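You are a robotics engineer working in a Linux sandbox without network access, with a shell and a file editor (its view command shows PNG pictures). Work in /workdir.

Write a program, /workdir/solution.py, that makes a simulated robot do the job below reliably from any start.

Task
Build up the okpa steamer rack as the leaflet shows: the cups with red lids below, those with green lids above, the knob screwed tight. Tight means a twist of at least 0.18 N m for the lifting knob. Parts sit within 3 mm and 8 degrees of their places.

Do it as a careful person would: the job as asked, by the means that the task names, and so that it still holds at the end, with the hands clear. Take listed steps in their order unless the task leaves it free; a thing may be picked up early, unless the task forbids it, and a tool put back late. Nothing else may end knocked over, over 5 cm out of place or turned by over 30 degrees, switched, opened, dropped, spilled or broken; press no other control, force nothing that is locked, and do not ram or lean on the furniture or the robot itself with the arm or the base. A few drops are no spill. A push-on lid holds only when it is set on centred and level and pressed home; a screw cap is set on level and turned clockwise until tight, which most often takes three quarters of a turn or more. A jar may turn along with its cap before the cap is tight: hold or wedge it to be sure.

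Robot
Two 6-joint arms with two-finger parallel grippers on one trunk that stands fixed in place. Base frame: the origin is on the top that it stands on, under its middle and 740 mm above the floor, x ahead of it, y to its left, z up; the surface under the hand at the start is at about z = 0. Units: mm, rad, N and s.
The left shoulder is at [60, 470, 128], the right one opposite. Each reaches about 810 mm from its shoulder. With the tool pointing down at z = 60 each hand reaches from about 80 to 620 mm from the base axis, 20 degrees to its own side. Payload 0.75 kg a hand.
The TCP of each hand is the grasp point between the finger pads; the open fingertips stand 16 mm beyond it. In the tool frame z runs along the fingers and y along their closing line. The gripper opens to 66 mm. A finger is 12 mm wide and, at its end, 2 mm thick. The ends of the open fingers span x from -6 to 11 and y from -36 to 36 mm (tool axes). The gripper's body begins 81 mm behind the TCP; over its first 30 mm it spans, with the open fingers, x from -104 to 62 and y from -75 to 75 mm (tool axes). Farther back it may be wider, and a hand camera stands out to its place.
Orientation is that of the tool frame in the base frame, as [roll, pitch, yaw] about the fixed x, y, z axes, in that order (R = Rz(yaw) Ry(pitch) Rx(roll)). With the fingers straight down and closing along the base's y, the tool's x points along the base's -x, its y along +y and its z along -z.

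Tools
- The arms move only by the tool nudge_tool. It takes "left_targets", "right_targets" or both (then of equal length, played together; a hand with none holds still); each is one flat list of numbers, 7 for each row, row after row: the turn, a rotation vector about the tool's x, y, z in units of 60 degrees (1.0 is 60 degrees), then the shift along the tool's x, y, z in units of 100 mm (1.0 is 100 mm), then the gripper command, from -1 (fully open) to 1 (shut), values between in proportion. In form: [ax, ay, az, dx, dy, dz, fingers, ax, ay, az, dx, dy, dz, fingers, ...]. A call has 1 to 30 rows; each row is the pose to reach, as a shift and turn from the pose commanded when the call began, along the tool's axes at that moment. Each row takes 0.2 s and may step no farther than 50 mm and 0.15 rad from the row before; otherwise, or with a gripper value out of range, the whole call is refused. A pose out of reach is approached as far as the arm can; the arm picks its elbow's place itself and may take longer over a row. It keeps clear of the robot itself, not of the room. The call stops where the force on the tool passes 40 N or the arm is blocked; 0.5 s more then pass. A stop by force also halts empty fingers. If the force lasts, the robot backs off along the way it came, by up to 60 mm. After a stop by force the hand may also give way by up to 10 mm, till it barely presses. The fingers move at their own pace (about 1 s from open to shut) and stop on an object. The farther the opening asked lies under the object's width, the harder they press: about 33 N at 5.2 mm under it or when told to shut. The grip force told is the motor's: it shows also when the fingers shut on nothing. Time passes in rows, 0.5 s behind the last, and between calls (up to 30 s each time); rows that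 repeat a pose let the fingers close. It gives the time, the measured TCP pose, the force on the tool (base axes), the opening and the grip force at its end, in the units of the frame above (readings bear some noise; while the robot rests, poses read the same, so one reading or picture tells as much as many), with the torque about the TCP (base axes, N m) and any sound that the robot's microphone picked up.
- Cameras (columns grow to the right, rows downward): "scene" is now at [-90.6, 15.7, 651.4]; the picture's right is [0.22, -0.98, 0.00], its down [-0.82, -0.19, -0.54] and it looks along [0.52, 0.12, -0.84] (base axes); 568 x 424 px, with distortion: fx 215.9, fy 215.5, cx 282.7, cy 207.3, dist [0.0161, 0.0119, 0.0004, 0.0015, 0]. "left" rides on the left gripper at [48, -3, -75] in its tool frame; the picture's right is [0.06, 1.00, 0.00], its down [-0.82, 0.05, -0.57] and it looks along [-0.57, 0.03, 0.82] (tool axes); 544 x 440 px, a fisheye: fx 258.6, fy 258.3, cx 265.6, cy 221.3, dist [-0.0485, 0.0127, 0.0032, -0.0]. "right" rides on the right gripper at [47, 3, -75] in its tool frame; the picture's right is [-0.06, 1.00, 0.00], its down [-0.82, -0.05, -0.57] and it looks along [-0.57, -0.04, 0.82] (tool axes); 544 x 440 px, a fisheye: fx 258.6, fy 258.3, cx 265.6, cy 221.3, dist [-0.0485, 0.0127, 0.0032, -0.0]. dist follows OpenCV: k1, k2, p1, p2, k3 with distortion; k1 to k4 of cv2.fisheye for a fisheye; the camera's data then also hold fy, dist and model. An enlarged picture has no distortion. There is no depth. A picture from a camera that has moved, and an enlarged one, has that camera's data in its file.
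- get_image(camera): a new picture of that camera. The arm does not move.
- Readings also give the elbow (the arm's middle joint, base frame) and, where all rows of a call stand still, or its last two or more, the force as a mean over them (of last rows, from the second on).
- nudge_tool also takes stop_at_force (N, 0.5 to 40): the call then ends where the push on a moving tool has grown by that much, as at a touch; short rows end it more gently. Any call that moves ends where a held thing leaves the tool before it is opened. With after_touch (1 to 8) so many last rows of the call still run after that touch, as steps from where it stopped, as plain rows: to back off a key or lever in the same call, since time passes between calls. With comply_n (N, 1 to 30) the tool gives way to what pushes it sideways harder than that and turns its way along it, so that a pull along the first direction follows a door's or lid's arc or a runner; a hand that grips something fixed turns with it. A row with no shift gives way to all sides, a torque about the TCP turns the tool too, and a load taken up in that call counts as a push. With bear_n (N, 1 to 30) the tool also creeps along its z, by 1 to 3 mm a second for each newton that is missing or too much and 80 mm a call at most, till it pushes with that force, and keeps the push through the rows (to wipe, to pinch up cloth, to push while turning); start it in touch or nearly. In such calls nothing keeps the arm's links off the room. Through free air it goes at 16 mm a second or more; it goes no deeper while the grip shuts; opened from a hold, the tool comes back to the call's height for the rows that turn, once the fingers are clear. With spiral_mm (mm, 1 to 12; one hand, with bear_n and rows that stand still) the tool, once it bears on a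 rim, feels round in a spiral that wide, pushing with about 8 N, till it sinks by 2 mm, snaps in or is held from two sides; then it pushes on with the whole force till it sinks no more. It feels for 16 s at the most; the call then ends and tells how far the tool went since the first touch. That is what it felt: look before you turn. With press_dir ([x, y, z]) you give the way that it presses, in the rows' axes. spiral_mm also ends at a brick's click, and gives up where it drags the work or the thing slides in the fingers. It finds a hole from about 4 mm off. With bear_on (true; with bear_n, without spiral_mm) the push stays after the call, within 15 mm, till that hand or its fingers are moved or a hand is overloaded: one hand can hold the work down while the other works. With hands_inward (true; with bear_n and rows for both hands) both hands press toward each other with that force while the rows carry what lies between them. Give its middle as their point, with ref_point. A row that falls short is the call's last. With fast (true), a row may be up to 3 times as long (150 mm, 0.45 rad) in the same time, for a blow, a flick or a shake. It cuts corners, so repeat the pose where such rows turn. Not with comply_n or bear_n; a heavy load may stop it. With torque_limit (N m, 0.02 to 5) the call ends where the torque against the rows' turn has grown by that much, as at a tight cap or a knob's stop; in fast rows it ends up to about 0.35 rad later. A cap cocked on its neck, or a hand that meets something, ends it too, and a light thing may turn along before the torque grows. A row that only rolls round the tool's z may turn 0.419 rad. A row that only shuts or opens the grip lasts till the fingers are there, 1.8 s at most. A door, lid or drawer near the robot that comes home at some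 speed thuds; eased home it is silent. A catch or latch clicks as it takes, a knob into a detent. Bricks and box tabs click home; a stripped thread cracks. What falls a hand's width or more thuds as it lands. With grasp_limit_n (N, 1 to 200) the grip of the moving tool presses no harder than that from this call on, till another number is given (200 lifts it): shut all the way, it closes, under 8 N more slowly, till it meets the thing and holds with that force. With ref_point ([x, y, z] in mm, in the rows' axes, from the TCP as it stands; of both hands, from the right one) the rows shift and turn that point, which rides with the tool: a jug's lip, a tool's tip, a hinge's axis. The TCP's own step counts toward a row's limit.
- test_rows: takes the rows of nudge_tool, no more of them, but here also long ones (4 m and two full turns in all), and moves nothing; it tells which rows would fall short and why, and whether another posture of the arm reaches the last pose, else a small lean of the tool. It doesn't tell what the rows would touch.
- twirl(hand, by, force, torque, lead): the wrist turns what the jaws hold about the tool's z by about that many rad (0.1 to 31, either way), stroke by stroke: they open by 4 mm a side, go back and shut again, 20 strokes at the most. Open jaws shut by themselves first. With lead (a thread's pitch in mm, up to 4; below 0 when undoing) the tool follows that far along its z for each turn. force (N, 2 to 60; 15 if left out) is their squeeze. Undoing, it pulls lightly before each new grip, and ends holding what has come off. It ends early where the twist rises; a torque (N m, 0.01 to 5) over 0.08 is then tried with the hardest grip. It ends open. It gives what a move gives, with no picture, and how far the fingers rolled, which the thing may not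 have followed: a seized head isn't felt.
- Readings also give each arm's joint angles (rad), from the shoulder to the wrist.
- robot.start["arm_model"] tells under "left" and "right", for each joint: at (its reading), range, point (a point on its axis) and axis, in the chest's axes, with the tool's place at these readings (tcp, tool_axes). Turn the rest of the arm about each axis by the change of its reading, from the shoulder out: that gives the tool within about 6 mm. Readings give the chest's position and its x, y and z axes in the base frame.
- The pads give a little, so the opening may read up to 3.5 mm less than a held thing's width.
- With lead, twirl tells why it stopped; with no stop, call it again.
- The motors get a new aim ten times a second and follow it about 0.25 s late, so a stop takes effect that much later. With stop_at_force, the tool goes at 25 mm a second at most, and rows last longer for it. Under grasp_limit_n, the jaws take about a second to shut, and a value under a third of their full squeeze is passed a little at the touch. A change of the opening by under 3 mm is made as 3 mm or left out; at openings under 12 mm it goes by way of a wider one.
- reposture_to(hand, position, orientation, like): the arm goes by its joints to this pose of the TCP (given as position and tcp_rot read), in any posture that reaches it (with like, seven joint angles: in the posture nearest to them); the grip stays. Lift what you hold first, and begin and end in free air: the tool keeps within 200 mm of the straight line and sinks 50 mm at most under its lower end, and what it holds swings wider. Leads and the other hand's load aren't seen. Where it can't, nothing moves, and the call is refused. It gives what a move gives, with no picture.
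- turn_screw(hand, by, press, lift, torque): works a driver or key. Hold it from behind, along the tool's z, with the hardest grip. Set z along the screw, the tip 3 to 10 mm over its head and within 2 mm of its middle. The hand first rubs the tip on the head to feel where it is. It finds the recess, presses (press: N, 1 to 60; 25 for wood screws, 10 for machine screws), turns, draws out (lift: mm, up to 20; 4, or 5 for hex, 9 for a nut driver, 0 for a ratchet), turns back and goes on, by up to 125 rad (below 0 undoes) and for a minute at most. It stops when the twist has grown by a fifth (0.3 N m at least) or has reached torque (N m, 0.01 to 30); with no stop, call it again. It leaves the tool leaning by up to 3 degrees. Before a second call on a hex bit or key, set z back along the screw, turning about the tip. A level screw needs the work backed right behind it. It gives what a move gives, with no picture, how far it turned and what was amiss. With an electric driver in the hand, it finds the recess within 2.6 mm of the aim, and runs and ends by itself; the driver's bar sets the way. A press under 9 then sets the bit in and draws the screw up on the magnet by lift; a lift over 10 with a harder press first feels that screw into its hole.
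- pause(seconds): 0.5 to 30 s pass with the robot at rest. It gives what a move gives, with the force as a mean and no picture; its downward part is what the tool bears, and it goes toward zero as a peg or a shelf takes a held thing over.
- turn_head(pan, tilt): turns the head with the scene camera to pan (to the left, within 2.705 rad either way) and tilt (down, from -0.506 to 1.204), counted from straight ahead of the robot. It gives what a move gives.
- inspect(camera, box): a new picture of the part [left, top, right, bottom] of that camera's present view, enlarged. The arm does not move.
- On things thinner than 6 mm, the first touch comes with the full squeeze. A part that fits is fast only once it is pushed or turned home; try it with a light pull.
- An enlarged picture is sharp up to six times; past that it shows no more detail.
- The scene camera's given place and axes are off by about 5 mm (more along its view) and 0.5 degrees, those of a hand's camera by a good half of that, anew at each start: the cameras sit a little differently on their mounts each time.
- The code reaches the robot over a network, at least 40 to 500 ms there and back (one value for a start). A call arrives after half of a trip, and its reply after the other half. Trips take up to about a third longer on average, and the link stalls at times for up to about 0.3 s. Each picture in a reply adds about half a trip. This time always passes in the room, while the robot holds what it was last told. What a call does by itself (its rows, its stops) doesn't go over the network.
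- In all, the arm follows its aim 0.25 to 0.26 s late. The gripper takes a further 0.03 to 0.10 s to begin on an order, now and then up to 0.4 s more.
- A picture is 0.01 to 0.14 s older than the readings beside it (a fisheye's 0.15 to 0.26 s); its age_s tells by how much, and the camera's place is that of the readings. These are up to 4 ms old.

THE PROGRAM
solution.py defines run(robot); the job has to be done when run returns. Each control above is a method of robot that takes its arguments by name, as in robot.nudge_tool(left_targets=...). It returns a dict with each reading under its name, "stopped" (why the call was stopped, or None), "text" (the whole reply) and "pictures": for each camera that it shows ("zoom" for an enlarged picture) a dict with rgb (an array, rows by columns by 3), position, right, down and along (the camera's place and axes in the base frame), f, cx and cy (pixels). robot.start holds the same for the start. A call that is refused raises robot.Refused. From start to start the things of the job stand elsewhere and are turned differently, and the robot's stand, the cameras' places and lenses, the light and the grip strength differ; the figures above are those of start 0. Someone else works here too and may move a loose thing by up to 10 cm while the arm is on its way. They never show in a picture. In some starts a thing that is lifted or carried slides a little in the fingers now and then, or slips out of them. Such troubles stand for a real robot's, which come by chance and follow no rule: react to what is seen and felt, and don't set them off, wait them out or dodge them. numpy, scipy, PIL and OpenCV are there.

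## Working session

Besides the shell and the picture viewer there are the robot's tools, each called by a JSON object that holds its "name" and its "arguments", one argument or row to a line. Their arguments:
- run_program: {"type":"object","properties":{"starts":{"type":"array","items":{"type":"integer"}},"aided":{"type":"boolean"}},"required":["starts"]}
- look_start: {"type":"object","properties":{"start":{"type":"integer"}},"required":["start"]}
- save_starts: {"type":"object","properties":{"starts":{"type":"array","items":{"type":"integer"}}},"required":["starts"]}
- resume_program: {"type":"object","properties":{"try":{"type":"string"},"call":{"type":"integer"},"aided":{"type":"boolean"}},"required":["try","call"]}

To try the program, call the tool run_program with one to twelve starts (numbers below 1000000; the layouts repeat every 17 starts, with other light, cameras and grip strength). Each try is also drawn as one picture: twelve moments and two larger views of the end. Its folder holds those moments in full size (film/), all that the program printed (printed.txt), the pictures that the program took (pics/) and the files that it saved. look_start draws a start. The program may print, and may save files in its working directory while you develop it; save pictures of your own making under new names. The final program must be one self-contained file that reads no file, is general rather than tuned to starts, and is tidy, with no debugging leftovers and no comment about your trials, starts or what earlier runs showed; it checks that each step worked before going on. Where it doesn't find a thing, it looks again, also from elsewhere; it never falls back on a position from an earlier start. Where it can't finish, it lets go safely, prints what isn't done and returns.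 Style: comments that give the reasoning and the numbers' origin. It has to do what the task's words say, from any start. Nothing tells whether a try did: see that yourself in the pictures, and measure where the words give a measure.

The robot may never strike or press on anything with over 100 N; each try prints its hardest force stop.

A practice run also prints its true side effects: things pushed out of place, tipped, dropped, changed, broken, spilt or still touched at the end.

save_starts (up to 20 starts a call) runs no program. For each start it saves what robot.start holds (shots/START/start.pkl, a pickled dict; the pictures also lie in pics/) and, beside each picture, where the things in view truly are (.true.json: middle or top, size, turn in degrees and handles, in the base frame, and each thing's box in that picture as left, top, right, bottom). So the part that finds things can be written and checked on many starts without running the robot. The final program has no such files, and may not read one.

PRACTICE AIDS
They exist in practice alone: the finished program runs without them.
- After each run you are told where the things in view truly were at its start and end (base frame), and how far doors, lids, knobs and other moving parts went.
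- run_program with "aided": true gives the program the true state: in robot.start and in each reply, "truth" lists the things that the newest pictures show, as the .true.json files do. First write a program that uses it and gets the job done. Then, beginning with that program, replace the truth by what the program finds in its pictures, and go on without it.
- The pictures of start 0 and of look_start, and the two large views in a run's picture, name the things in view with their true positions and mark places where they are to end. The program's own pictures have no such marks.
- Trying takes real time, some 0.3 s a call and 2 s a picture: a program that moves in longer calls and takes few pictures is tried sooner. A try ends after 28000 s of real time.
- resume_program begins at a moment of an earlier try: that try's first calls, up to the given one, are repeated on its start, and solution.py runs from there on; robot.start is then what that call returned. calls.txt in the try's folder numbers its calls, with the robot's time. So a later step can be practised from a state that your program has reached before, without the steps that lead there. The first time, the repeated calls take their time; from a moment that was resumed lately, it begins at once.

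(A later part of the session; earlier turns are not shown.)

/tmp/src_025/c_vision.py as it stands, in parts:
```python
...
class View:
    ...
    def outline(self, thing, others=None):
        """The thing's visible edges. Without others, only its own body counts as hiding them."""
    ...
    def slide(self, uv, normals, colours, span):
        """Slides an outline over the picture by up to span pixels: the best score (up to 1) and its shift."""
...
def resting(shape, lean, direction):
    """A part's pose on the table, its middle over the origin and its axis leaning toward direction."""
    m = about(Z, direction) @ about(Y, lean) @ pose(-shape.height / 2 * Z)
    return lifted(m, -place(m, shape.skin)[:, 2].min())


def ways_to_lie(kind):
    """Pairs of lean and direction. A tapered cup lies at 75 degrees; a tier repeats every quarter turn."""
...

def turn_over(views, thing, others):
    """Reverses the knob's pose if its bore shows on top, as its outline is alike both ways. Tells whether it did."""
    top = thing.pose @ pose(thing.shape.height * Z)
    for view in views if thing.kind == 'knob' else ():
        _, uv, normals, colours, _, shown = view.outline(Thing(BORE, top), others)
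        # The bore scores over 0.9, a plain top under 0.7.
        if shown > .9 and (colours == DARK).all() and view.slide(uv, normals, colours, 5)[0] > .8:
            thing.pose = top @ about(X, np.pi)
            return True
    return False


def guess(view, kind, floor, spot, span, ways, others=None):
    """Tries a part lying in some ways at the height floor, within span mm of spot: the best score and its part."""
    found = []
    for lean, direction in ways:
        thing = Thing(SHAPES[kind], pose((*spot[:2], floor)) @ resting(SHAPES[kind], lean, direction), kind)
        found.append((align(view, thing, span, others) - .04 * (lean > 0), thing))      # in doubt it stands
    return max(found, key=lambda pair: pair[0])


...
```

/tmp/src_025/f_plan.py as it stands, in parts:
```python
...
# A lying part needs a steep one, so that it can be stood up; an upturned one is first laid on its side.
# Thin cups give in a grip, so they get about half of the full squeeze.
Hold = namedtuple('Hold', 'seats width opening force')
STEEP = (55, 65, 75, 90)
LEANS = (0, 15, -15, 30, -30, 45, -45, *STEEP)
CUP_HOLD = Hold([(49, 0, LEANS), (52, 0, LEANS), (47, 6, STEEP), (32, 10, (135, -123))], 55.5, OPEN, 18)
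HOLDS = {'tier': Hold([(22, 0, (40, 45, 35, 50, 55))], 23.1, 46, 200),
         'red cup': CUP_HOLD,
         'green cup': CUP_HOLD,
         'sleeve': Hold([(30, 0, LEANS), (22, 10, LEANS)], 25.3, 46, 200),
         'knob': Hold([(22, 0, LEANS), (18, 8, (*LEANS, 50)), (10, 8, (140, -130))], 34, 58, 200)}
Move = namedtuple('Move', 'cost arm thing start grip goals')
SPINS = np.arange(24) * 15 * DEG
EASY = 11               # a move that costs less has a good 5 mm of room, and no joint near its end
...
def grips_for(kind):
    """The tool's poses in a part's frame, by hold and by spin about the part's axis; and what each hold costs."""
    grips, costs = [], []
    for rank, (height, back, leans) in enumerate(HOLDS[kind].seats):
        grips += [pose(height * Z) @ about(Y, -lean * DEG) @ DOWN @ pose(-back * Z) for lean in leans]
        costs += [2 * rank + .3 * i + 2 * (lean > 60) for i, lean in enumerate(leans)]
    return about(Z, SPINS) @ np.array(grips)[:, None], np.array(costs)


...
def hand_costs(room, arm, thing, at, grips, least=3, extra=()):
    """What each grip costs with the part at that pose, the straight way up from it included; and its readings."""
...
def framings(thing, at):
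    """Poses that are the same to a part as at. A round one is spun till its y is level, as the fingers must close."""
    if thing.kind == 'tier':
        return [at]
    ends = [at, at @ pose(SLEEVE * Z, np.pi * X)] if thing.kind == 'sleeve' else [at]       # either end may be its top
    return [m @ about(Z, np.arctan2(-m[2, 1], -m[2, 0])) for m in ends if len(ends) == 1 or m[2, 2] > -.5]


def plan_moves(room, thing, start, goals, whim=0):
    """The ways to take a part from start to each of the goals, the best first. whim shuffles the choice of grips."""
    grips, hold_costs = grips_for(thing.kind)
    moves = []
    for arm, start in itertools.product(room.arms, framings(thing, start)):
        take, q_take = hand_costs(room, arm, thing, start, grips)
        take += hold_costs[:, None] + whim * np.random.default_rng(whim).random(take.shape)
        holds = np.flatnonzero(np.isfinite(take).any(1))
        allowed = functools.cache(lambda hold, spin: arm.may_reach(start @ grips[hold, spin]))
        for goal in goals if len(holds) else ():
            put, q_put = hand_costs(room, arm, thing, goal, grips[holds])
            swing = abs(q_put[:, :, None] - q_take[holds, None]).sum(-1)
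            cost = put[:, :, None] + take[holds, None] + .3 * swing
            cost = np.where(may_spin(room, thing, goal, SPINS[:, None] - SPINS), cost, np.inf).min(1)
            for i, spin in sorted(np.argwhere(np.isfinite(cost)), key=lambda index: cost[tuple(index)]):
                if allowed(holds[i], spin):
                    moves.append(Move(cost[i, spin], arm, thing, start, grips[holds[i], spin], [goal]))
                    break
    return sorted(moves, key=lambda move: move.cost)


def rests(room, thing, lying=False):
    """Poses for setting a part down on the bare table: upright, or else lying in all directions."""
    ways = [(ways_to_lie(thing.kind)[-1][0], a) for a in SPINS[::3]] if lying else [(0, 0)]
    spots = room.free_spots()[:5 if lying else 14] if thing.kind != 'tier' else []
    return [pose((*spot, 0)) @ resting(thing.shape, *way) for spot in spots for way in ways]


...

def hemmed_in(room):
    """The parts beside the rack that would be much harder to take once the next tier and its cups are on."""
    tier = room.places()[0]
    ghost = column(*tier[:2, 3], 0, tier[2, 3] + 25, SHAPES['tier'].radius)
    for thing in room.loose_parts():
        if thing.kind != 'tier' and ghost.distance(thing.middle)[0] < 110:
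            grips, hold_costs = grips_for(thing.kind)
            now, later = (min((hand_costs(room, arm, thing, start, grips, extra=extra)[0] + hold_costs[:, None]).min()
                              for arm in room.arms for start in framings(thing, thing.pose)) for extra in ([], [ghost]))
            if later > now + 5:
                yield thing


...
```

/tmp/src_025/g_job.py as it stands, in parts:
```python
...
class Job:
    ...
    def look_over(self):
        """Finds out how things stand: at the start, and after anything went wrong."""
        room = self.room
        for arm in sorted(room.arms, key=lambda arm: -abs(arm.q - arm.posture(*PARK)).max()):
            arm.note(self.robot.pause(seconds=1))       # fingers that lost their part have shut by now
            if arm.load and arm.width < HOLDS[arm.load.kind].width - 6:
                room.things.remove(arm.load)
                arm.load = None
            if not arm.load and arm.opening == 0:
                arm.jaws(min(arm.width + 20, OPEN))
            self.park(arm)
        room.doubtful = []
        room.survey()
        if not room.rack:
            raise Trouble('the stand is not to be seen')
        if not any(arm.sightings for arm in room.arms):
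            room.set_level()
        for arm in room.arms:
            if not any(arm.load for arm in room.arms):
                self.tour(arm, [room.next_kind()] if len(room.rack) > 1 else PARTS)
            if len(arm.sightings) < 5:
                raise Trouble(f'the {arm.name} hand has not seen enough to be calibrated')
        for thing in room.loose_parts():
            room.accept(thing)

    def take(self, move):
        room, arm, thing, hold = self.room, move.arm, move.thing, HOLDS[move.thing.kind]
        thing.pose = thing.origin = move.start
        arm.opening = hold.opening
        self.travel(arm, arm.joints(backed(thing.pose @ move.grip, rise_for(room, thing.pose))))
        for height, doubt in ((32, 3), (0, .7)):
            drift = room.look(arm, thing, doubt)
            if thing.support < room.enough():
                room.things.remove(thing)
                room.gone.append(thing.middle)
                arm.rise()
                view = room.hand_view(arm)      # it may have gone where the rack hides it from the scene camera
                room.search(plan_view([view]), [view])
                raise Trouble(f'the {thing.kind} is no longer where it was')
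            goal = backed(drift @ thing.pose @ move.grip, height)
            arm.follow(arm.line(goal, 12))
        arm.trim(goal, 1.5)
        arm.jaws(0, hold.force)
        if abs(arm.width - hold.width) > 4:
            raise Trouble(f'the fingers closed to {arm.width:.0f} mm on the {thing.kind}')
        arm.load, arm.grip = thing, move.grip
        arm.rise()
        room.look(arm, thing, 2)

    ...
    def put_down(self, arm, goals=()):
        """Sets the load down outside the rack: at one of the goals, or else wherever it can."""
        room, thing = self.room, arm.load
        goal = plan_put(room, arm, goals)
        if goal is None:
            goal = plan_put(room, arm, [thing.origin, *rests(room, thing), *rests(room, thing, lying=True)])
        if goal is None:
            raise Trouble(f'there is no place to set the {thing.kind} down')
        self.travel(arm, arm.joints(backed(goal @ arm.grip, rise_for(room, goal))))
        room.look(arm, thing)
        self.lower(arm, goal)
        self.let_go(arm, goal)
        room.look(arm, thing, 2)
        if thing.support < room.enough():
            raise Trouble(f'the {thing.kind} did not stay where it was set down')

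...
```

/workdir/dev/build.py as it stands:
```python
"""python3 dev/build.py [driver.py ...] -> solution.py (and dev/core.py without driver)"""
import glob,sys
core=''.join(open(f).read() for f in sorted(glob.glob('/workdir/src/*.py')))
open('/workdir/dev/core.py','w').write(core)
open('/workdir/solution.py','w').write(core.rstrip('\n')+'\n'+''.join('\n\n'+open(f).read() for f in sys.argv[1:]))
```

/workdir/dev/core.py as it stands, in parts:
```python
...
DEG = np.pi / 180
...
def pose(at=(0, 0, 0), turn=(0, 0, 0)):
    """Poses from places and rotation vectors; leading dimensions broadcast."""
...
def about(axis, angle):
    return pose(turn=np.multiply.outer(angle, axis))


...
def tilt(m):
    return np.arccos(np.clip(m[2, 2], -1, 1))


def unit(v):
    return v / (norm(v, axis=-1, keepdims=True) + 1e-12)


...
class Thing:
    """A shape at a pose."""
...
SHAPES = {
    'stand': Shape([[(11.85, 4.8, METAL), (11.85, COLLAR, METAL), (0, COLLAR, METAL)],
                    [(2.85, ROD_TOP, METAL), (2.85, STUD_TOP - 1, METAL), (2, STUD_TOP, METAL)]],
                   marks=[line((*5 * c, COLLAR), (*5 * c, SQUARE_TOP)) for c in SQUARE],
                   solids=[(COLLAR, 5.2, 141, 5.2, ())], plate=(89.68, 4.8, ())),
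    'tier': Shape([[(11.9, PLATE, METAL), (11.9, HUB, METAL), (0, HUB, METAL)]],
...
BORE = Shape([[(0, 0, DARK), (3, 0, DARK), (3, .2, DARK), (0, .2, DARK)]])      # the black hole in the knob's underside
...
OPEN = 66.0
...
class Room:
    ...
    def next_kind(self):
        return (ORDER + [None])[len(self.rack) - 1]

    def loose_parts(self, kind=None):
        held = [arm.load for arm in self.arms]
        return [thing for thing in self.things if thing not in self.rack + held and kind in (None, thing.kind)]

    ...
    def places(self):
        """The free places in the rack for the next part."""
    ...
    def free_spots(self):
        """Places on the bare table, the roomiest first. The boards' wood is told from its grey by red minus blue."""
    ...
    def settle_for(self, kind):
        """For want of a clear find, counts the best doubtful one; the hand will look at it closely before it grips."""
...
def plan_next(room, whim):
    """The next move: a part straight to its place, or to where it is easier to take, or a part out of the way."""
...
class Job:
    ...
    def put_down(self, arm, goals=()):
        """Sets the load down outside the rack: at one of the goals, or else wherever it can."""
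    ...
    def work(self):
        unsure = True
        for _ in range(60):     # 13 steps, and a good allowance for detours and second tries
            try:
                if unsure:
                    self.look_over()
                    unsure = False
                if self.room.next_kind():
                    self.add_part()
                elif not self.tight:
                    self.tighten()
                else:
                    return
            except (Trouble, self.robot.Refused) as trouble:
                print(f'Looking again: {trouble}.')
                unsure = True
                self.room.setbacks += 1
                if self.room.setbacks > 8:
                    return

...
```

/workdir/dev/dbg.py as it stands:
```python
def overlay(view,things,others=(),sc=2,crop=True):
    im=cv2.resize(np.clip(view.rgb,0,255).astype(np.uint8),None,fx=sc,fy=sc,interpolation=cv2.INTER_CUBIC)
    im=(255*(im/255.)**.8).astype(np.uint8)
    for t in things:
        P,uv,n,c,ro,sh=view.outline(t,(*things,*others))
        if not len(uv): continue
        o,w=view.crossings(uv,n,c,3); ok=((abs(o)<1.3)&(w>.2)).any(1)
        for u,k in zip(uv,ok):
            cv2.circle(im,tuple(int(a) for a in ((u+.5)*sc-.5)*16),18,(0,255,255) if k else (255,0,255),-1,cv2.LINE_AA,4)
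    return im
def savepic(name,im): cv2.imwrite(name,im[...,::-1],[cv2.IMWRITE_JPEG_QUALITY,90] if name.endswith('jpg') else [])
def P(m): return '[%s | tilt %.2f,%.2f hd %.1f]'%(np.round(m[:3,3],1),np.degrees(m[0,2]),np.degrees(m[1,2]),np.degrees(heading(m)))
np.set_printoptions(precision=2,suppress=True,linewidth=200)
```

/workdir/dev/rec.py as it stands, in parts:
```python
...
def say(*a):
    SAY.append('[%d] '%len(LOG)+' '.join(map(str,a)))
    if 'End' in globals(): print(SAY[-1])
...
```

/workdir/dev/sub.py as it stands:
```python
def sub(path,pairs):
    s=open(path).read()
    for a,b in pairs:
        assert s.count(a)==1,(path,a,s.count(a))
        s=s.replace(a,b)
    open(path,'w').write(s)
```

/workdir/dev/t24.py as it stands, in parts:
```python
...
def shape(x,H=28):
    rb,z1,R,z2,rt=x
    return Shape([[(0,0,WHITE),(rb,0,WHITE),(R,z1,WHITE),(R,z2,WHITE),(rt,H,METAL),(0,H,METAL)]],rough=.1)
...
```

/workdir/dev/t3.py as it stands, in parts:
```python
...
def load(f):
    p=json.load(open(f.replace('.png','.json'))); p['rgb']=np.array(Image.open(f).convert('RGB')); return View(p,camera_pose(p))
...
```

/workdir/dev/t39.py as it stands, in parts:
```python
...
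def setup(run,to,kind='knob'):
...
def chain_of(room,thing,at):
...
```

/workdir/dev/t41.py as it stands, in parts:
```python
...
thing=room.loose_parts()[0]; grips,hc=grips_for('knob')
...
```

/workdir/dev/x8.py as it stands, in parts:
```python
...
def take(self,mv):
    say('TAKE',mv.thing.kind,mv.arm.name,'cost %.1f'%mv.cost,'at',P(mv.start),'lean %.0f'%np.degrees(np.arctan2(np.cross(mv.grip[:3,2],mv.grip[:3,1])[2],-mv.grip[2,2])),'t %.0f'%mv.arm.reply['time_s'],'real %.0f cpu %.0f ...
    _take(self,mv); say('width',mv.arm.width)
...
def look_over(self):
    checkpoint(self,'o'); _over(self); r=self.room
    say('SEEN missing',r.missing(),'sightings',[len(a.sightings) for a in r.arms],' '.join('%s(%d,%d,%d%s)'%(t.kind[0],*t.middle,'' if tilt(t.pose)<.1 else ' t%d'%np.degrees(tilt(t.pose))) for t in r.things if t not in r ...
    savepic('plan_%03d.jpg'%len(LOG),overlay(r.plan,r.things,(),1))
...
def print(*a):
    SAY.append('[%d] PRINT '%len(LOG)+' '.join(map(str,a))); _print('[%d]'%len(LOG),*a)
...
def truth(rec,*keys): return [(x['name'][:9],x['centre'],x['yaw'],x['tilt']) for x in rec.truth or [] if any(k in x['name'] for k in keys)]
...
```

```bash
cd /workdir && for d in runs/01[2-9]_* runs/02[0-6]_*; do n=$(grep -c "Looking again" $d/printed.txt 2>/dev/null); if [ "$n" != 0 ]; then echo "$d $n: $(grep 'Looking again' $d/printed.txt | head -2 | sed 's/Looking again: //; s/the commanded pose is now the measured one//; s/arm stopped short: stopped in//' | tr '\n' '|' | cut -c1-170)"; fi; done; ls -d runs/01[2-9]_* runs/02[0-6]_* | wc -l; for f in runs/01[2-9]_*/say.txt runs/02[0-6]_*/say.txt; do if grep -q "left the tool" $f; then echo $f; awk '/TAKE/{t=$0} /STOP.*left the tool/{print substr(t,1,90); s=1} s&&/SEEN/{print substr($0,1,260); s=0}' $f; fi; done
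```

```text
runs/014_start36 1: [64] there is no free way for the right arm.|
runs/015_start34 4: [173] the left  row 6 (left hand): the held thing left the tool; .|[251] the sleeve is no longer where it was.|
runs/015_start35 1: [455] the rack or the knob over it is not where it was.|
runs/015_start36 2: [362] the rack or the green cup over it is not where it was.|[456] the rack or the knob over it is not where it was.|
runs/015_start37 1: [272] the left  row 7 (left hand): the held thing left the tool; .|
runs/015_start38 9: [404] the rack or the green cup over it is not where it was.|[420] the rack or the green cup over it is not where it was.|
runs/015_start39 1: [497] the rack or the knob over it is not where it was.|
runs/018_start41 1: [428] the knob is no longer where it was.|
runs/018_start42 1: [275] the green cup is no longer where it was.|
runs/018_start43 1: [522] the knob, the rack or the grip gave way before the twist was reached.|
runs/018_start47 9: [215] no grip takes the red cup anywhere.|[227] no grip takes the red cup anywhere.|
runs/018_start48 1: [126] the red cup is no longer where it was.|
runs/018_start50 1: [400] the right  row 6 (right hand): the held thing left the tool; .|
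runs/018_start63 4: [123] the left  row 5 (left hand): the held thing left the tool; .|[278] the left  row 6 (left hand): the held thing left the tool; .|
runs/021_start40 2: [138] the red cup is no longer where it was.|[432] the left  row 7 (left hand): the held thing left the tool; .|
runs/021_start51 10: [340] the red cup is no longer where it was.|[524] no red cup is to be seen.|
runs/021_start64 10: [195] the red cup is no longer where it was.|[298] the red cup is no longer where it was.|
runs/022_start52 1: [471] the knob is the other way up.|
runs/022_start53 1: [608] the knob is the other way up.|
runs/022_start55 1: [152] the red cup is no longer where it was.|
runs/022_start56 1: [226] the left  row 7 (left hand): the held thing left the tool; .|
runs/022_start68 9: [713] the knob is no longer where it was.|[847] no knob is to be seen.|
runs/022_start81 1: [169] the right  row 7 (right hand): the held thing left the tool; .|
runs/023_start61 1: [451] the left  row 6 (left hand): the held thing left the tool; .|
runs/023_start62 1: [258] the sleeve is no longer where it was.|
runs/023_start85 1: [519] no red cup is to be seen.|
runs/024_start77 1: [582] the knob, the rack or the grip gave way before the twist was reached.|
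runs/025_start102 9: the knob is the other way up.|there is no place to set the knob down.|
runs/025_start104 9: the right  row 8 (right hand): the held thing left the tool; .|no grip takes the knob anywhere.|
runs/025_start105 1: the red cup is no longer where it was.|
runs/025_start106 1: the red cup is no longer where it was.|
runs/026_start104 9: [532] the knob is the other way up.|[544] there is no place to set the knob down.|
63
runs/015_start34/say.txt
[163] TAKE red cup left cost 4.8 at [[225.4 521.3   8.3] | tilt -0.29,-0.13 hd -156.6] lea
[189] SEEN missing [] sightings [7, 7] t(424,-272,23) s(333,153,80) r(260,-220,33) g(109,-64,26) g(238,-299,34) g(197,432,33) g(465,316,34) k(472,79,21) s(464,157,23) r(223,522,33)
[397] TAKE green cup left cost 4.9 at [[197.7 432.7   7.5] | tilt -0.20,-0.25 hd -127.8] l
[423] SEEN missing [] sightings [7, 7] s(334,153,79) g(238,-299,34) k(473,79,20) g(187,427,35 t10)
[448] TAKE green cup left cost 6.2 at [[192.4 427.3   9.8] | tilt -10.14,-0.49 hd -177.2] 
[475] SEEN missing [] sightings [7, 7] s(334,153,79) k(473,79,19) g(186,432,34)
runs/015_start37/say.txt
[259] TAKE red cup left cost 4.8 at [[106.  323.9  -0. ] | tilt -0.35,-0.60 hd -120.1] lea
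[303] SEEN missing [] sightings [7, 7] t(452,-269,23) s(316,144,79) g(111,-15,26) g(142,-233,27) g(216,457,35) g(174,75,26) k(402,-50,20) s(430,289,12 t89) r(111,324,25)
runs/018_start50/say.txt
[389] TAKE green cup right cost 2.9 at [[ 125.  -108.1    0.4] | tilt -1.03,-0.46 hd -156.
[416] SEEN missing [] sightings [7, 7] s(336,11,79) g(217,-355,35) k(207,122,9) g(127,-107,26)
runs/018_start63/say.txt
[112] TAKE red cup left cost 3.2 at [[ 66.8 236.1   0.3] | tilt -0.11,-0.27 hd -111.7] lea
[139] SEEN missing [] sightings [7, 7] t(484,-332,23) s(271,95,79) r(20,-295,26) r(204,464,34) r(444,-90,23 t75) g(481,-22,25) g(260,-361,35) g(257,-260,35) g(238,378,34) k(503,115,8) s(325,265,27) r(73,232,26)
[268] TAKE sleeve left cost 2.0 at [[325.5 265.2   7.4] | tilt -0.13,-0.22 hd -120.8] lean
[294] SEEN missing [] sightings [7, 7] t(484,-332,23) s(272,95,78) g(120,132,27) g(260,-361,35) g(257,-260,35) g(238,378,34) k(503,116,8) s(352,244,17 t91)
runs/021_start40/say.txt
[421] TAKE green cup left cost 3.3 at [[ 98.3 284.4   0.4] | tilt -0.51,-0.39 hd -142.9] l
[447] SEEN missing [] sightings [7, 7] s(281,24,80) g(254,-349,34) k(490,-9,17) g(122,252,25 t75)
runs/022_start56/say.txt
[215] TAKE red cup left cost 7.5 at [[496.4 -41.8  -1. ] | tilt -0.05,-0.02 hd -159.6] lea
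[242] SEEN missing [] sightings [7, 7] t(470,-342,23) s(326,23,79) g(214,-362,35) g(106,264,26) g(241,-174,34) g(360,168,25 t75) k(467,-150,18) s(488,51,24) r(499,-43,25)
runs/022_start81/say.txt
[158] TAKE red cup right cost 4.6 at [[ 241.4 -167.     8.7] | tilt -0.00,0.01 hd 98.2] le
[197] SEEN missing [] sightings [7, 7] t(445,-250,23) s(332,167,79) r(160,600,23 t75) r(338,41,24 t75) g(153,-267,25 t75) g(150,309,25) g(384,324,34) g(157,-17,25 t75) k(471,-56,18) s(489,199,24) r(301,-165,31 t76)
runs/023_start61/say.txt
[441] TAKE green cup left cost 3.3 at [[ 69.6 171.3   0.6] | tilt 0.21,-0.28 hd -52.7] lea
[467] SEEN missing [] sightings [7, 7] s(271,-32,80) g(255,-451,34) k(482,13,17) g(61,170,26)
```

```bash
cd /workdir && PYTHONPATH=$PYTHONPATH:dev python3 - <<'EOF'
from sub import sub
s=open('src/c_vision.py').read()
a=s.index('def turn_over('); b=s.index('def guess(')
s=s[:a]+'''def bore_score(views, end, others):
    """How well the knob's bore shows in its face at the pose end, or NaN if no view is good enough to tell."""
    scores = []
    for view in views:
        _, uv, normals, colours, _, shown = view.outline(Thing(BORE, end), others)
        # Seen at under 30 degrees, the face mirrors the room and its rim crowds the bore.
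        if shown > .9 and unit((view.pose - end)[:3, 3]) @ end[:3, 2] > .5:
            scores.append(view.slide(uv, normals, colours, 5)[0])
    return max(scores, default=np.nan)


def turn_over(views, thing, others):
    """The knob's outline is alike both ways up, so its pose is reversed where its ends belie it. Tells whether it was."""
    if thing.kind != 'knob':
        return False
    top, bottom = thing.pose @ pose(thing.shape.height * Z), thing.pose @ about(X, np.pi)
    # The bore scores over 0.9, the plain top under 0.35.
    wrong = bore_score(views, top, others) > .7 or bore_score(views, bottom, others) < .4
    if wrong:
        thing.pose = top @ about(X, np.pi)
    return wrong


'''+s[b:]
open('src/c_vision.py','w').write(s)

s=open('src/f_plan.py').read()
a=s.index('def rests('); b=s.index('def hemmed_in(')
s=s[:a]+'''def rests(room, thing, any_way=False):
    """Poses for setting a part down on the bare table: upright, or also upturned and lying in all directions."""
    lying = [(ways_to_lie(thing.kind)[-1][0], direction) for direction in SPINS[::3]]
    ways = [(0, 0), (np.pi, 0), *lying] if any_way else [(0, 0)]
    spots = room.free_spots()[:14] if thing.kind != 'tier' else []
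    return [pose((*spot, 0)) @ resting(thing.shape, *way) for spot in spots for way in ways]


def costs_at(room, thing, at, extra=()):
    """For each arm and hold, what it costs to take a part from that pose or to put it there: half of a move."""
    grips, hold_costs = grips_for(thing.kind)
    costs = [[hand_costs(room, arm, thing, m, grips, extra=extra)[0].min(1) + hold_costs / 2 for arm in room.arms]
             for m in framings(thing, at)]
    return np.min(costs, axis=0).ravel()


def plan_aside(room, thing, onward, limit, whim):
    """A move of a part to the bare table, from where one or two more take it to one of the poses onward; or None.

    No move may cost more than limit. An upright part stays upright unless there is no other way.
    """
    here = costs_at(room, thing, thing.pose)
    there = np.min([costs_at(room, thing, at) for at in onward] or [np.inf], axis=0)
    for any_way in {False, limit == np.inf or tilt(thing.pose) > .5} if max(here.min(), there.min()) < limit else ():
        stops = rests(room, thing, any_way)
        costs = np.array([*(costs_at(room, thing, at) for at in stops), here, there])
        steps = (costs[:, None] + costs).min(2)         # from each pose to each, by the best hold that suits both
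        steps[steps >= limit] = np.inf
        total = steps[-2] + np.minimum(steps[-1], (steps + steps[-1]).min(1) + EASY)
        for i in sorted(np.flatnonzero(np.isfinite(total[:-2])), key=total.take):
            for move in plan_moves(room, thing, thing.pose, [stops[i]], whim):
                return move
    return None


'''+s[b:]
open('src/f_plan.py','w').write(s)
sub('src/f_plan.py',[
("""            grips, hold_costs = grips_for(thing.kind)
            now, later = (min((hand_costs(room, arm, thing, start, grips, extra=extra)[0] + hold_costs[:, None]).min()
                              for arm in room.arms for start in framings(thing, thing.pose)) for extra in ([], [ghost]))
            if later > now + 5:
                yield thing
""","""            grips, hold_costs = grips_for(thing.kind)
            now, later = (min((hand_costs(room, arm, thing, start, grips, extra=extra)[0] + hold_costs[:, None]).min()
                              for arm in room.arms for start in framings(thing, thing.pose)) for extra in ([], [ghost]))
            if later > now + 5:
                yield thing
"""),
])
sub('src/g_job.py',[("[thing.origin, *rests(room, thing), *rests(room, thing, lying=True)]","[thing.origin, *rests(room, thing, any_way=True)]")])
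EOF
python3 dev/build.py; cd dev; sed -i '/^mv=plan_moves/,$d' t41.py; python3 t41.py | tail -n 1
```

```text
r -130 c10 16s -> (95,-130 t89) | r -45 c6 0s -> RACK
```

```bash
cd /workdir && PYTHONPATH=$PYTHONPATH:dev python3 - <<'EOF'
from sub import sub
sub('src/f_plan.py',[
("""def costs_at(room, thing, at, extra=()):""","""def costs_at(room, thing, at):"""),
("""hand_costs(room, arm, thing, m, grips, extra=extra)[0].min(1) + hold_costs / 2""","""hand_costs(room, arm, thing, m, grips)[0].min(1) + hold_costs / 2"""),
("""    for any_way in {False, limit == np.inf or tilt(thing.pose) > .5} if max(here.min(), there.min()) < limit else ():
""","""    if max(here.min(), there.min()) >= limit:
        return None
    for any_way in (False, True) if limit == np.inf or tilt(thing.pose) > .5 else (False,):
"""),
("""# Thin cups give in a grip, so they get about half of the full squeeze.
""","""# The leans in SPARE only serve to get a fallen part out of a tight spot.
# Thin cups give in a grip, so they get about half of the full squeeze.
"""),
("""CUP_HOLD = Hold([(49, 0, LEANS), (52, 0, LEANS), (47, 6, STEEP), (32, 10, (135, -123))], 55.5, OPEN, 18)
""","""SPARE = (180, 155, -155, 110, -105, -90, -75, -60)
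CUP_HOLD = Hold([(49, 0, LEANS), (52, 0, LEANS), (47, 6, STEEP), (32, 10, (135, -123)), (36, 8, SPARE)], 55.5, OPEN, 18)
"""),
("(10, 8, (140, -130))], 34, 58, 200)}","(10, 8, (140, -130)), (12, 8, SPARE)], 34, 58, 200)}"),
])
EOF
python3 dev/build.py; cd dev; python3 t38.py runs/024_start65 'green cup' 330,50 > /tmp/c1.txt 2>&1 & cd /workdir/dev && python3 t38.py runs/024_start65 knob 340,0 > /tmp/c2.txt 2>&1; wait; cat /tmp/c1.txt /tmp/c2.txt
```

```text
12 knob
upright
      200  160  120   80   40    0  -40  -80 -120 -160 -200
 520    0    0    0    0    X    X    X    9    1    0    0
 490    0    0    0    0    2    X    3    1    0    0    0
 460    0    0    0    0    3    X    4    0    0    0    0
 430    0    0    0    0    .    .    .    2    0    0    0
 400    0    0    0    .    .    .    .    .    0    0    0
 340    0    0    0    .    .    .    .    .    0    0    0
 280    0    0    0    .    .    .    .    .    0    0    0
 220    0    0    0    0    .    .    .    0    0    0    0
 180    0    0    0    0    0    0    0    0    0    0    0
upturned
      200  160  120   80   40    0  -40  -80 -120 -160 -200
 520    2    2    3    9    X    X    X   12    4    2    2
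 490    1    1    3    4    4    X    5    5    2    2    2
 460    1    1    1    3    8    X    8    4    2    2    1
 430    1    1    2    4    .    .    .    4    2    1    1
 400    1    2    3    .    .    .    .    .    3    2    1
 340    1    2    4    .    .    .    .    .    4    2    1
 280    1    2    4    .    .    .    .    .    4    2    1
 220    1    1    2    4    .    .    .    3    2    1    1
 180    1    1    1    2    2    2    2    2    1    1    1
lying (of 8 feasible)
      200  160  120   80   40    0  -40  -80 -120 -160 -200
 520    4    4    4    4    2    0    2    4    4    4    4
 490    8    8    8    8    5    1    2    8    8    8    8
 460    8    8    8    7    4    0    3    6    8    8    8
 430    8    8    8    6    .    .    .    6    8    8    8
 400    8    8    8    .    .    .    .    .    8    8    8
 340    8    8    4    .    .    .    .    .    4    8    8
 280    8    8    6    .    .    .    .    .    6    8    8
 220    8    8    8    8    .    .    .    8    8    8    8
 180    8    8    8    8    8    8    8    8    8    8    8
12 knob
upright
      200  160  120   80   40    0  -40  -80 -120 -160 -200
 520    0    1    2    8    X    X    X    8    2    0    0
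 490    0    0    1    3    X    X    X    4    1    0    0
 460    0    0    0    1    X    X    X    1    0    0    0
 430    0    0    0    2    .    .    .    2    0    0    0
 400    0    0    1    .    .    .    .    .    1    0    0
 340    0    0    1    .    .    .    .    .    1    0    0
 280    0    0    1    .    .    .    .    .    1    0    0
 220    0    0    0    1    1    1    1    1    0    0    0
 180    0    0    0    0    0    0    0    0    0    0    0
upturned
      200  160  120   80   40    0  -40  -80 -120 -160 -200
 520    1    2    3    X    X    X    X    X    3    2    1
 490    1    2    3    3    X    X    X    4    3    2    1
 460    1    1    1    1    X    X    X    1    1    1    1
 430    1    1    1    1    .    .    .    2    1    1    1
 400    1    1    1    .    .    .    .    .    1    1    1
 340    1    1    1    .    .    .    .    .    1    1    1
 280    1    1    1    .    .    .    .    .    1    1    1
 220    1    1    1    1    1    2    1    1    1    1    1
 180    1    1    1    1    1    1    1    1    1    1    1
lying (of 8 feasible)
      200  160  120   80   40    0  -40  -80 -120 -160 -200
 520    2    2    2    0    0    0    0    1    2    2    2
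 490    6    6    5    0    0    0    0    0    5    6    6
 460    8    8    5    2    0    0    0    2    4    8    8
 430    8    8    5    0    .    .    .    0    5    8    8
 400    8    8    4    .    .    .    .    .    4    8    8
 340    8    6    4    .    .    .    .    .    4    6    8
 280    8    8    7    .    .    .    .    .    7    8    8
 220    8    8    8    7    4    6    4    7    8    8    8
 180    8    8    8    8    8    6    8    8    8    8    8
```

```bash
cd /workdir/dev && cat > t42.py <<'EOF'
"""chains for random drops near the rack"""
from t39 import *
kind=sys.argv[1]; rng=np.random.default_rng(int(sys.argv[2]))
for run in sys.argv[3:]:
    room,thing=setup(run,None,kind)
    if kind!='knob': c=room.rack.pop(); room.things.remove(c)
    s=room.rack[0].pose[:2,3]; print(run,s.round(),flush=True)
    n=0
    while n<6:
        xy=np.array([rng.uniform(200,510),s[1]+rng.uniform(-200,200)])
        if norm(xy-s)<95+thing.shape.radius: continue
        n+=1
        way=(np.pi,0) if rng.random()<.35 else (ways_to_lie(kind)[-1][0],rng.uniform(0,6.28))
        at=pose((*xy,0))@resting(thing.shape,*way)
        print(' ',(xy-(0,s[1])).round(),np.degrees(way).round(),'take %.0f'%costs_at(room,thing,at).min(),chain_of(room,thing,at),flush=True)
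EOF
(timeout 560 python3 t42.py knob 1 runs/024_start80 runs/024_start98 runs/024_start66 runs/026_start102 runs/024_start77 > /tmp/c1.txt 2>&1 & timeout 560 python3 t42.py 'green cup' 2 runs/024_start80 runs/024_start98 runs/024_start66 runs/026_start102 runs/024_start77 > /tmp/c2.txt 2>&1; wait); cat /tmp/c1.txt /tmp/c2.txt
```

```text
runs/024_start80 [274. 106.]
  [359. 180.] [180.   0.] take 4 l -130 c12 40s -> (124,-131 t89) | r -45 c8 0s -> RACK
  [494. -75.] [ 90. 298.] take 6 l -130 c11 42s -> (104,108 t180) | l -130 c11 40s -> (124,-131 t89) | r -45 c8 0s -> RACK
  [209. 101.] [ 90. 119.] take inf FAIL 6s
  [444. -79.] [90. 48.] take 13 r 110 c20 42s -> (100,-141 t89) | r -45 c6 0s -> RACK
  [ 325. -119.] [180.   0.] take 4 r -130 c10 40s -> (100,-141 t89) | r -45 c6 0s -> RACK
  [433. -88.] [ 90. 353.] take inf FAIL 5s
runs/024_start98 [330. 168.]
  [498.  90.] [ 90. 100.] take inf FAIL 4s
  [250. 188.] [90. 42.] take 3 l 55 c7 0s -> RACK
  [393. 111.] [ 90. 330.] take inf FAIL 4s
  [212.  11.] [90. 22.] take 4 l -130 c11 33s -> (142,77 t89) | l -45 c7 0s -> RACK
  [399. 141.] [90. 94.] take 3 l -45 c6 0s -> RACK
  [460.   4.] [ 90. 271.] take inf FAIL 4s
runs/024_start66 [299.  37.]
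  [246. 128.] [ 90. 283.] take 6 l -130 c12 37s -> (77,141 t89) | l -60 c10 0s -> RACK
  [259. 121.] [180.   0.] take 4 l -130 c10 36s -> (77,141 t89) | l -60 c10 0s -> RACK
  [225. 142.] [ 90. 315.] take 6 l -130 c13 34s -> (159,163 t89) | l 65 c9 0s -> RACK
  [202.  58.] [ 90. 301.] take inf FAIL 5s
  [ 287. -114.] [ 90. 290.] take 3 r -45 c6 0s -> RACK
  [ 499. -140.] [ 90. 322.] take 10 r 110 c18 68s -> (129,-137 t89) | r -45 c6 0s -> RACK
runs/026_start102 [344. 140.]
  [208.  69.] [ 90. 298.] take 7 l 110 c14 60s -> (126,182 t89) | l -45 c7 0s -> RACK
runs/024_start80 [274. 106.]
  [ 452. -163.] [ 75. 262.] take 1 r -30 c3 10s -> (143,-44 t0) | l 15 c2 1s -> (317,145 t0) | l 0 c1 1s -> (317,145 t0) | l 0 c1 1s -> (317,145 t0) | l 0 c1 1s -> (317,145 t0)
  [ 258. -178.] [180.   0.] take 7 r -123 c16 86s -> (104,-116 t75) | l -45 c4 0s -> (317,145 t0) | l 0 c1 1s -> (317,145 t0) | l 0 c1 1s -> (317,145 t0) | l 0 c1 1s -> (317,145 t0)
  [404.  25.] [180.   0.] take 8 l -123 c18 88s -> (132,-123 t75) | r 55 c4 11s -> (138,-18 t0) | l 0 c1 1s -> (317,145 t0) | l 0 c1 1s -> (317,145 t0) | l 0 c1 1s -> (317,145 t0)
  [500.  73.] [75. 67.] take 6 l 90 c11 46s -> (126,-27 t75) | r -30 c3 9s -> (114,-158 t0) | l 45 c4 0s -> (317,145 t0) | l 0 c1 1s -> (317,145 t0) | l 0 c1 1s -> (317,145 t0)
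  [476. 110.] [180.   0.] take 6 l -123 c18 93s -> (132,-123 t75) | r 55 c4 11s -> (138,-18 t0) | l 0 c1 1s -> (317,145 t0) | l 0 c1 1s -> (317,145 t0) | l 0 c1 1s -> (317,145 t0)
  [487. -12.] [75. 39.] take 6 l 90 c13 48s -> (130,141 t75) | l -30 c3 1s -> (317,145 t0) | l 0 c1 1s -> (317,145 t0) | l 0 c1 1s -> (317,145 t0) | l 0 c1 1s -> (317,145 t0)
runs/024_start98 [330. 168.]
  [ 232. -119.] [ 75. 245.] take 2 l 55 c5 1s -> (380,198 t0) | l 0 c1 1s -> (380,198 t0) | l 0 c1 1s -> (380,198 t0) | l 0 c1 1s -> (380,198 t0) | l 0 c1 1s -> (380,198 t0)
  [463.  58.] [ 75. 186.] take 5 l 90 c9 34s -> (136,145 t75) | l -30 c3 1s -> (380,198 t0) | l 0 c1 1s -> (380,198 t0) | l 0 c1 1s -> (380,198 t0) | l 0 c1 1s -> (380,198 t0)
  [384. 145.] [ 75. 321.] take 7 l 65 c15 34s -> (380,198 t0) | l 0 c1 1s -> (380,198 t0) | l 0 c1 1s -> (380,198 t0) | l 0 c1 1s -> (380,198 t0) | l 0 c1 1s -> (380,198 t0)
  [390. 132.] [ 75. 249.] take 5 l 90 c10 36s -> (136,145 t75) | l -30 c3 1s -> (380,198 t0) | l 0 c1 1s -> (380,198 t0) | l 0 c1 1s -> (380,198 t0) | l 0 c1 1s -> (380,198 t0)
```

```bash
cd /workdir && grep -h -A6 "TAKE knob" runs/02[3-6]_*/say.txt | grep -o "width [0-9.]*" | sort | uniq -c | tr '\n' ' '; PYTHONPATH=$PYTHONPATH:dev python3 - <<'EOF'
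from sub import sub
sub('src/f_plan.py',[
("""    return about(Z, SPINS) @ np.array(grips)[:, None], np.array(costs)
""",'''    if kind == 'knob':      # lying, it can also be taken by its ends, which lets the fingers lean across its axis
        grips += [pose(SHAPES[kind].height / 2 * Z, side * np.pi / 2 * X) @ pose(-6 * Z) for side in (1, -1)]
        costs += [6, 6]
    return about(Z, SPINS) @ np.array(grips)[:, None], np.array(costs)


def width_in(thing, grip):
    """The opening to expect on a part in this grip; the pads give by about 1 mm."""
    return thing.shape.height - 1 if abs(grip[2, 1]) > .7 else HOLDS[thing.kind].width
'''),
])
sub('src/g_job.py',[
("arm.width < HOLDS[arm.load.kind].width - 6:","arm.width < width_in(arm.load, arm.grip) - 6:"),
("if abs(arm.width - hold.width) > 4:","if abs(arm.width - width_in(thing, move.grip)) > 4:"),
])
EOF
python3 dev/build.py; cd dev; python3 t38.py runs/024_start65 knob 293,74 > /tmp/c1.txt 2>&1 & cd /workdir/dev && python3 t38.py runs/024_start65 knob 340,0 > /tmp/c2.txt 2>&1; wait; tail -n 11 /tmp/c1.txt /tmp/c2.txt; grep -l RESUME /workdir/dev/x*.py
```

```text
      1 width 33.4       1 width 33.7       3 width 33.8       2 width 33.9       1 width 34.0       1 width 34.1       1 width 34.2       2 width 34.3       1 width 34.7       1 width 34.8       1 width 34.9       4 width 35.1 ==> /tmp/c1.txt <==
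lying (of 8 feasible)
      200  160  120   80   40    0  -40  -80 -120 -160 -200
 520    6    4    4    4    3    3    3    0    4    4    4
 490    8    8    8    8    8    6    7    7    8    8    8
 460    8    8    8    8    8    6    4    7    8    8    8
 430    8    8    8    8    6    4    3    4    8    8    8
 400    8    8    8    8    5    .    0    8    8    8    8
 340    8    8    8    .    .    .    .    .    8    8    8
 280    8    8    4    .    .    .    .    .    8    8    8
 220    8    8    8    4    .    .    .    4    8    8    8
 180    8    8    8    8    8    3    4    8    8    8    8

==> /tmp/c2.txt <==
lying (of 8 feasible)
      200  160  120   80   40    0  -40  -80 -120 -160 -200
 520    4    4    4    0    0    0    0    3    4    4    4
 490    8    8    8    0    0    0    0    0    8    8    8
 460    8    8    8    4    0    0    0    4    8    8    8
 430    8    8    8    0    .    .    .    0    8    8    8
 400    8    8    8    .    .    .    .    .    8    8    8
 340    8    8    6    .    .    .    .    .    6    8    8
 280    8    8    8    .    .    .    .    .    8    8    8
 220    8    8    8    8    8    8    8    8    8    8    8
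 180    8    8    8    8    8    8    8    8    8    8    8
/workdir/dev/x10.py
/workdir/dev/x8.py
/workdir/dev/x9.py
```

```bash
cd /workdir && cat > dev/x13.py <<'EOF'
# stages fallen parts by the built rack, forgets them, and lets the program recover
def stage(job,thing,target):
    room=job.room
    for _ in range(4):
        mv=plan_moves(room,thing,thing.pose,[target])
        mv=mv[0] if mv else plan_aside(room,thing,[target],np.inf,0)
        if mv is None: print('cannot stage'); return
        job.take(mv); job.put_down(mv.arm,mv.goals); say('NOW',thing.kind,P(thing.pose),thing.support,truth(job.robot,'knob'))
        if mv.goals[0] is target: break
    room.things.remove(thing)
def recover(job):
    room=job.room; job.look_over()
    for _ in range(4):
        if not room.loose_parts(room.next_kind()): room.settle_for(room.next_kind())
        mv=plan_next(room,0)
        if len(mv.goals)==len(room.places()) and norm(mv.goals[0]-room.places()[0])<1: return
        job.take(mv); job.put_down(mv.arm,mv.goals); say('BACK',mv.thing.kind,P(mv.thing.pose),mv.thing.support,truth(job.robot,'knob'))
_work=_Job.work
def work(job):
    room=job.room; kind=room.next_kind()
    for xy,way in CASES:
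        try:
            thing=room.loose_parts(kind)[0]
            stage(job,thing,pose((*xy,0))@resting(thing.shape,way[0]*DEG,way[1]*DEG)); recover(job); print('case done',xy,way)
        except Trouble as e:
            print('T',e)
            try: job.look_over()
            except Trouble as e: print('T',e)
    _work(job)
_Job.work=work
EOF
cat > /tmp/case.py <<'EOF'
RESUME='/workdir/runs/026_start104/cp_518.pkl'
CASES=[((451,4),(180,0)),((440,30),(90,0)),((490,160),(90,60))]
EOF
python3 dev/build.py /tmp/case.py dev/dbg.py dev/rec.py dev/x8.py dev/x13.py; sed -n '516,520p' runs/026_start104/calls.txt
```

```text
516 617.9 s nudge_tool
517 618.0 s get_image
518 618.2 s inspect
519 624.9 s nudge_tool
520 625.7 s nudge_tool
```

{"name": "resume_program", "arguments": {
  "try": "026_start104",
  "call": 518,
  "aided": true
}}

```text
start 104: the program ran to its end; ended at 1534 s after 584 calls; force stops 0; side effects: none; picture: runs/027_start104/film.png
truly, at the start (base frame, mm): steamer stand middle [293.0, 74.0, 80.0], turned 3.0 degrees; steamer tier middle [466.0, 395.0, 24.0], turned -84.0 degrees; red okpa cup middle [250.0, 460.0, 35.0], turned 62.0 degrees; red okpa cup middle [228.0, -261.0, 35.0], turned 130.0 degrees; red okpa cup middle [162.0, 233.0, 26.0], turned 119.0 degrees; red okpa cup middle [481.0, 48.0, 26.0], turned -66.0 degrees; steamer tier middle [432.0, -328.0, 24.0], turned 26.0 degrees; green okpa cup middle [227.0, -349.0, 35.0], turned 90.0 degrees; green okpa cup middle [118.0, 328.0, 26.0], turned -85.0 degrees; green okpa cup middle [205.0, -130.0, 35.0], turned 128.0 degrees; green okpa cup middle [501.0, -56.0, 26.0], turned -90.0 degrees; spacer sleeve middle [468.0, 153.0, 20.0], turned 5.0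 degrees; lifting knob middle [423.0, -86.0, 14.0], turned -46.0 degrees; yellow t-shirt middle [300.0, 644.0, 35.0], its own corners (two of the hem, then the upper outer ends) [[295.0, 563.0, 2.0], [277.0, 639.0, 1.0], [398.0, 660.0, 1.0], [227.0, 583.0, 3.0]], the middle of its top edge [353.0, 736.0, 2.0], 17% lying open; right cup board middle [350.0, -247.0, 5.0], turned -90.0 degrees; left cup board middle [351.0, 341.0, 5.0], turned -88.0 degrees
truly, at the end (base frame, mm): steamer stand middle [293.0, 74.0, 80.0], turned 3.0 degrees; steamer tier middle [293.0, 74.0, 60.0], turned -177.0 degrees; red okpa cup middle [338.0, 35.0, 44.0], turned 11.0 degrees; red okpa cup middle [253.0, 30.0, 44.0], turned 176.0 degrees; red okpa cup middle [249.0, 114.0, 44.0], turned 124.0 degrees; steamer tier middle [293.0, 74.0, 130.0], turned 93.0 degrees; green okpa cup middle [332.0, 119.0, 114.0], turned 113.0 degrees; green okpa cup middle [250.0, 115.0, 114.0], turned -81.0 degrees; green okpa cup middle [337.0, 36.0, 114.0], turned 78.0 degrees; green okpa cup middle [255.0, 31.0, 114.0], turned -67.0 degrees; lifting knob middle [21.0, -63.0, 17.0], turned -177.0 degrees; yellow t-shirt middle [300.0, 644.0, 35.0], its own corners (two of the hem, then the upper outer ends) [[295.0, 563.0, 2.0], [277.0, 639.0, 1.0], [398.0, 660.0, 1.0], [227.0, 583.0, 3.0]], the middle of its top edge [353.0, 736.0, 2.0], 17% lying open; left cup board middle [351.0, 341.0, 5.0], turned -88.0 degrees; right cup board middle [350.0, -247.0, 5.0], turned -90.0 degrees
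[81] case done (451, 4) (180, 0)
[102] T the knob did not stay where it was set down
[122] T the knob is no longer where it was
[209] Looking again: the knob is no longer where it was.
[285] Looking again: the knob is no longer where it was.
[384] Looking again: the right arm stopped short: stopped in row 8 (right hand): the held thing left the tool; the commanded pose is now the measured one.
[529] Looking again: no grip takes the knob anywhere.
[540] Looking again: no grip takes the knob anywhere.
[551] Looking again: no grip takes the knob anywhere.
[562] Looking again: no grip takes the knob anywhere.
[573] Looking again: no grip takes the knob anywhere.
[584] Looking again: no grip takes the knob anywhere.
[584] Not done: knob, tightening the knob.
[584] real 2702 cpu 488
```

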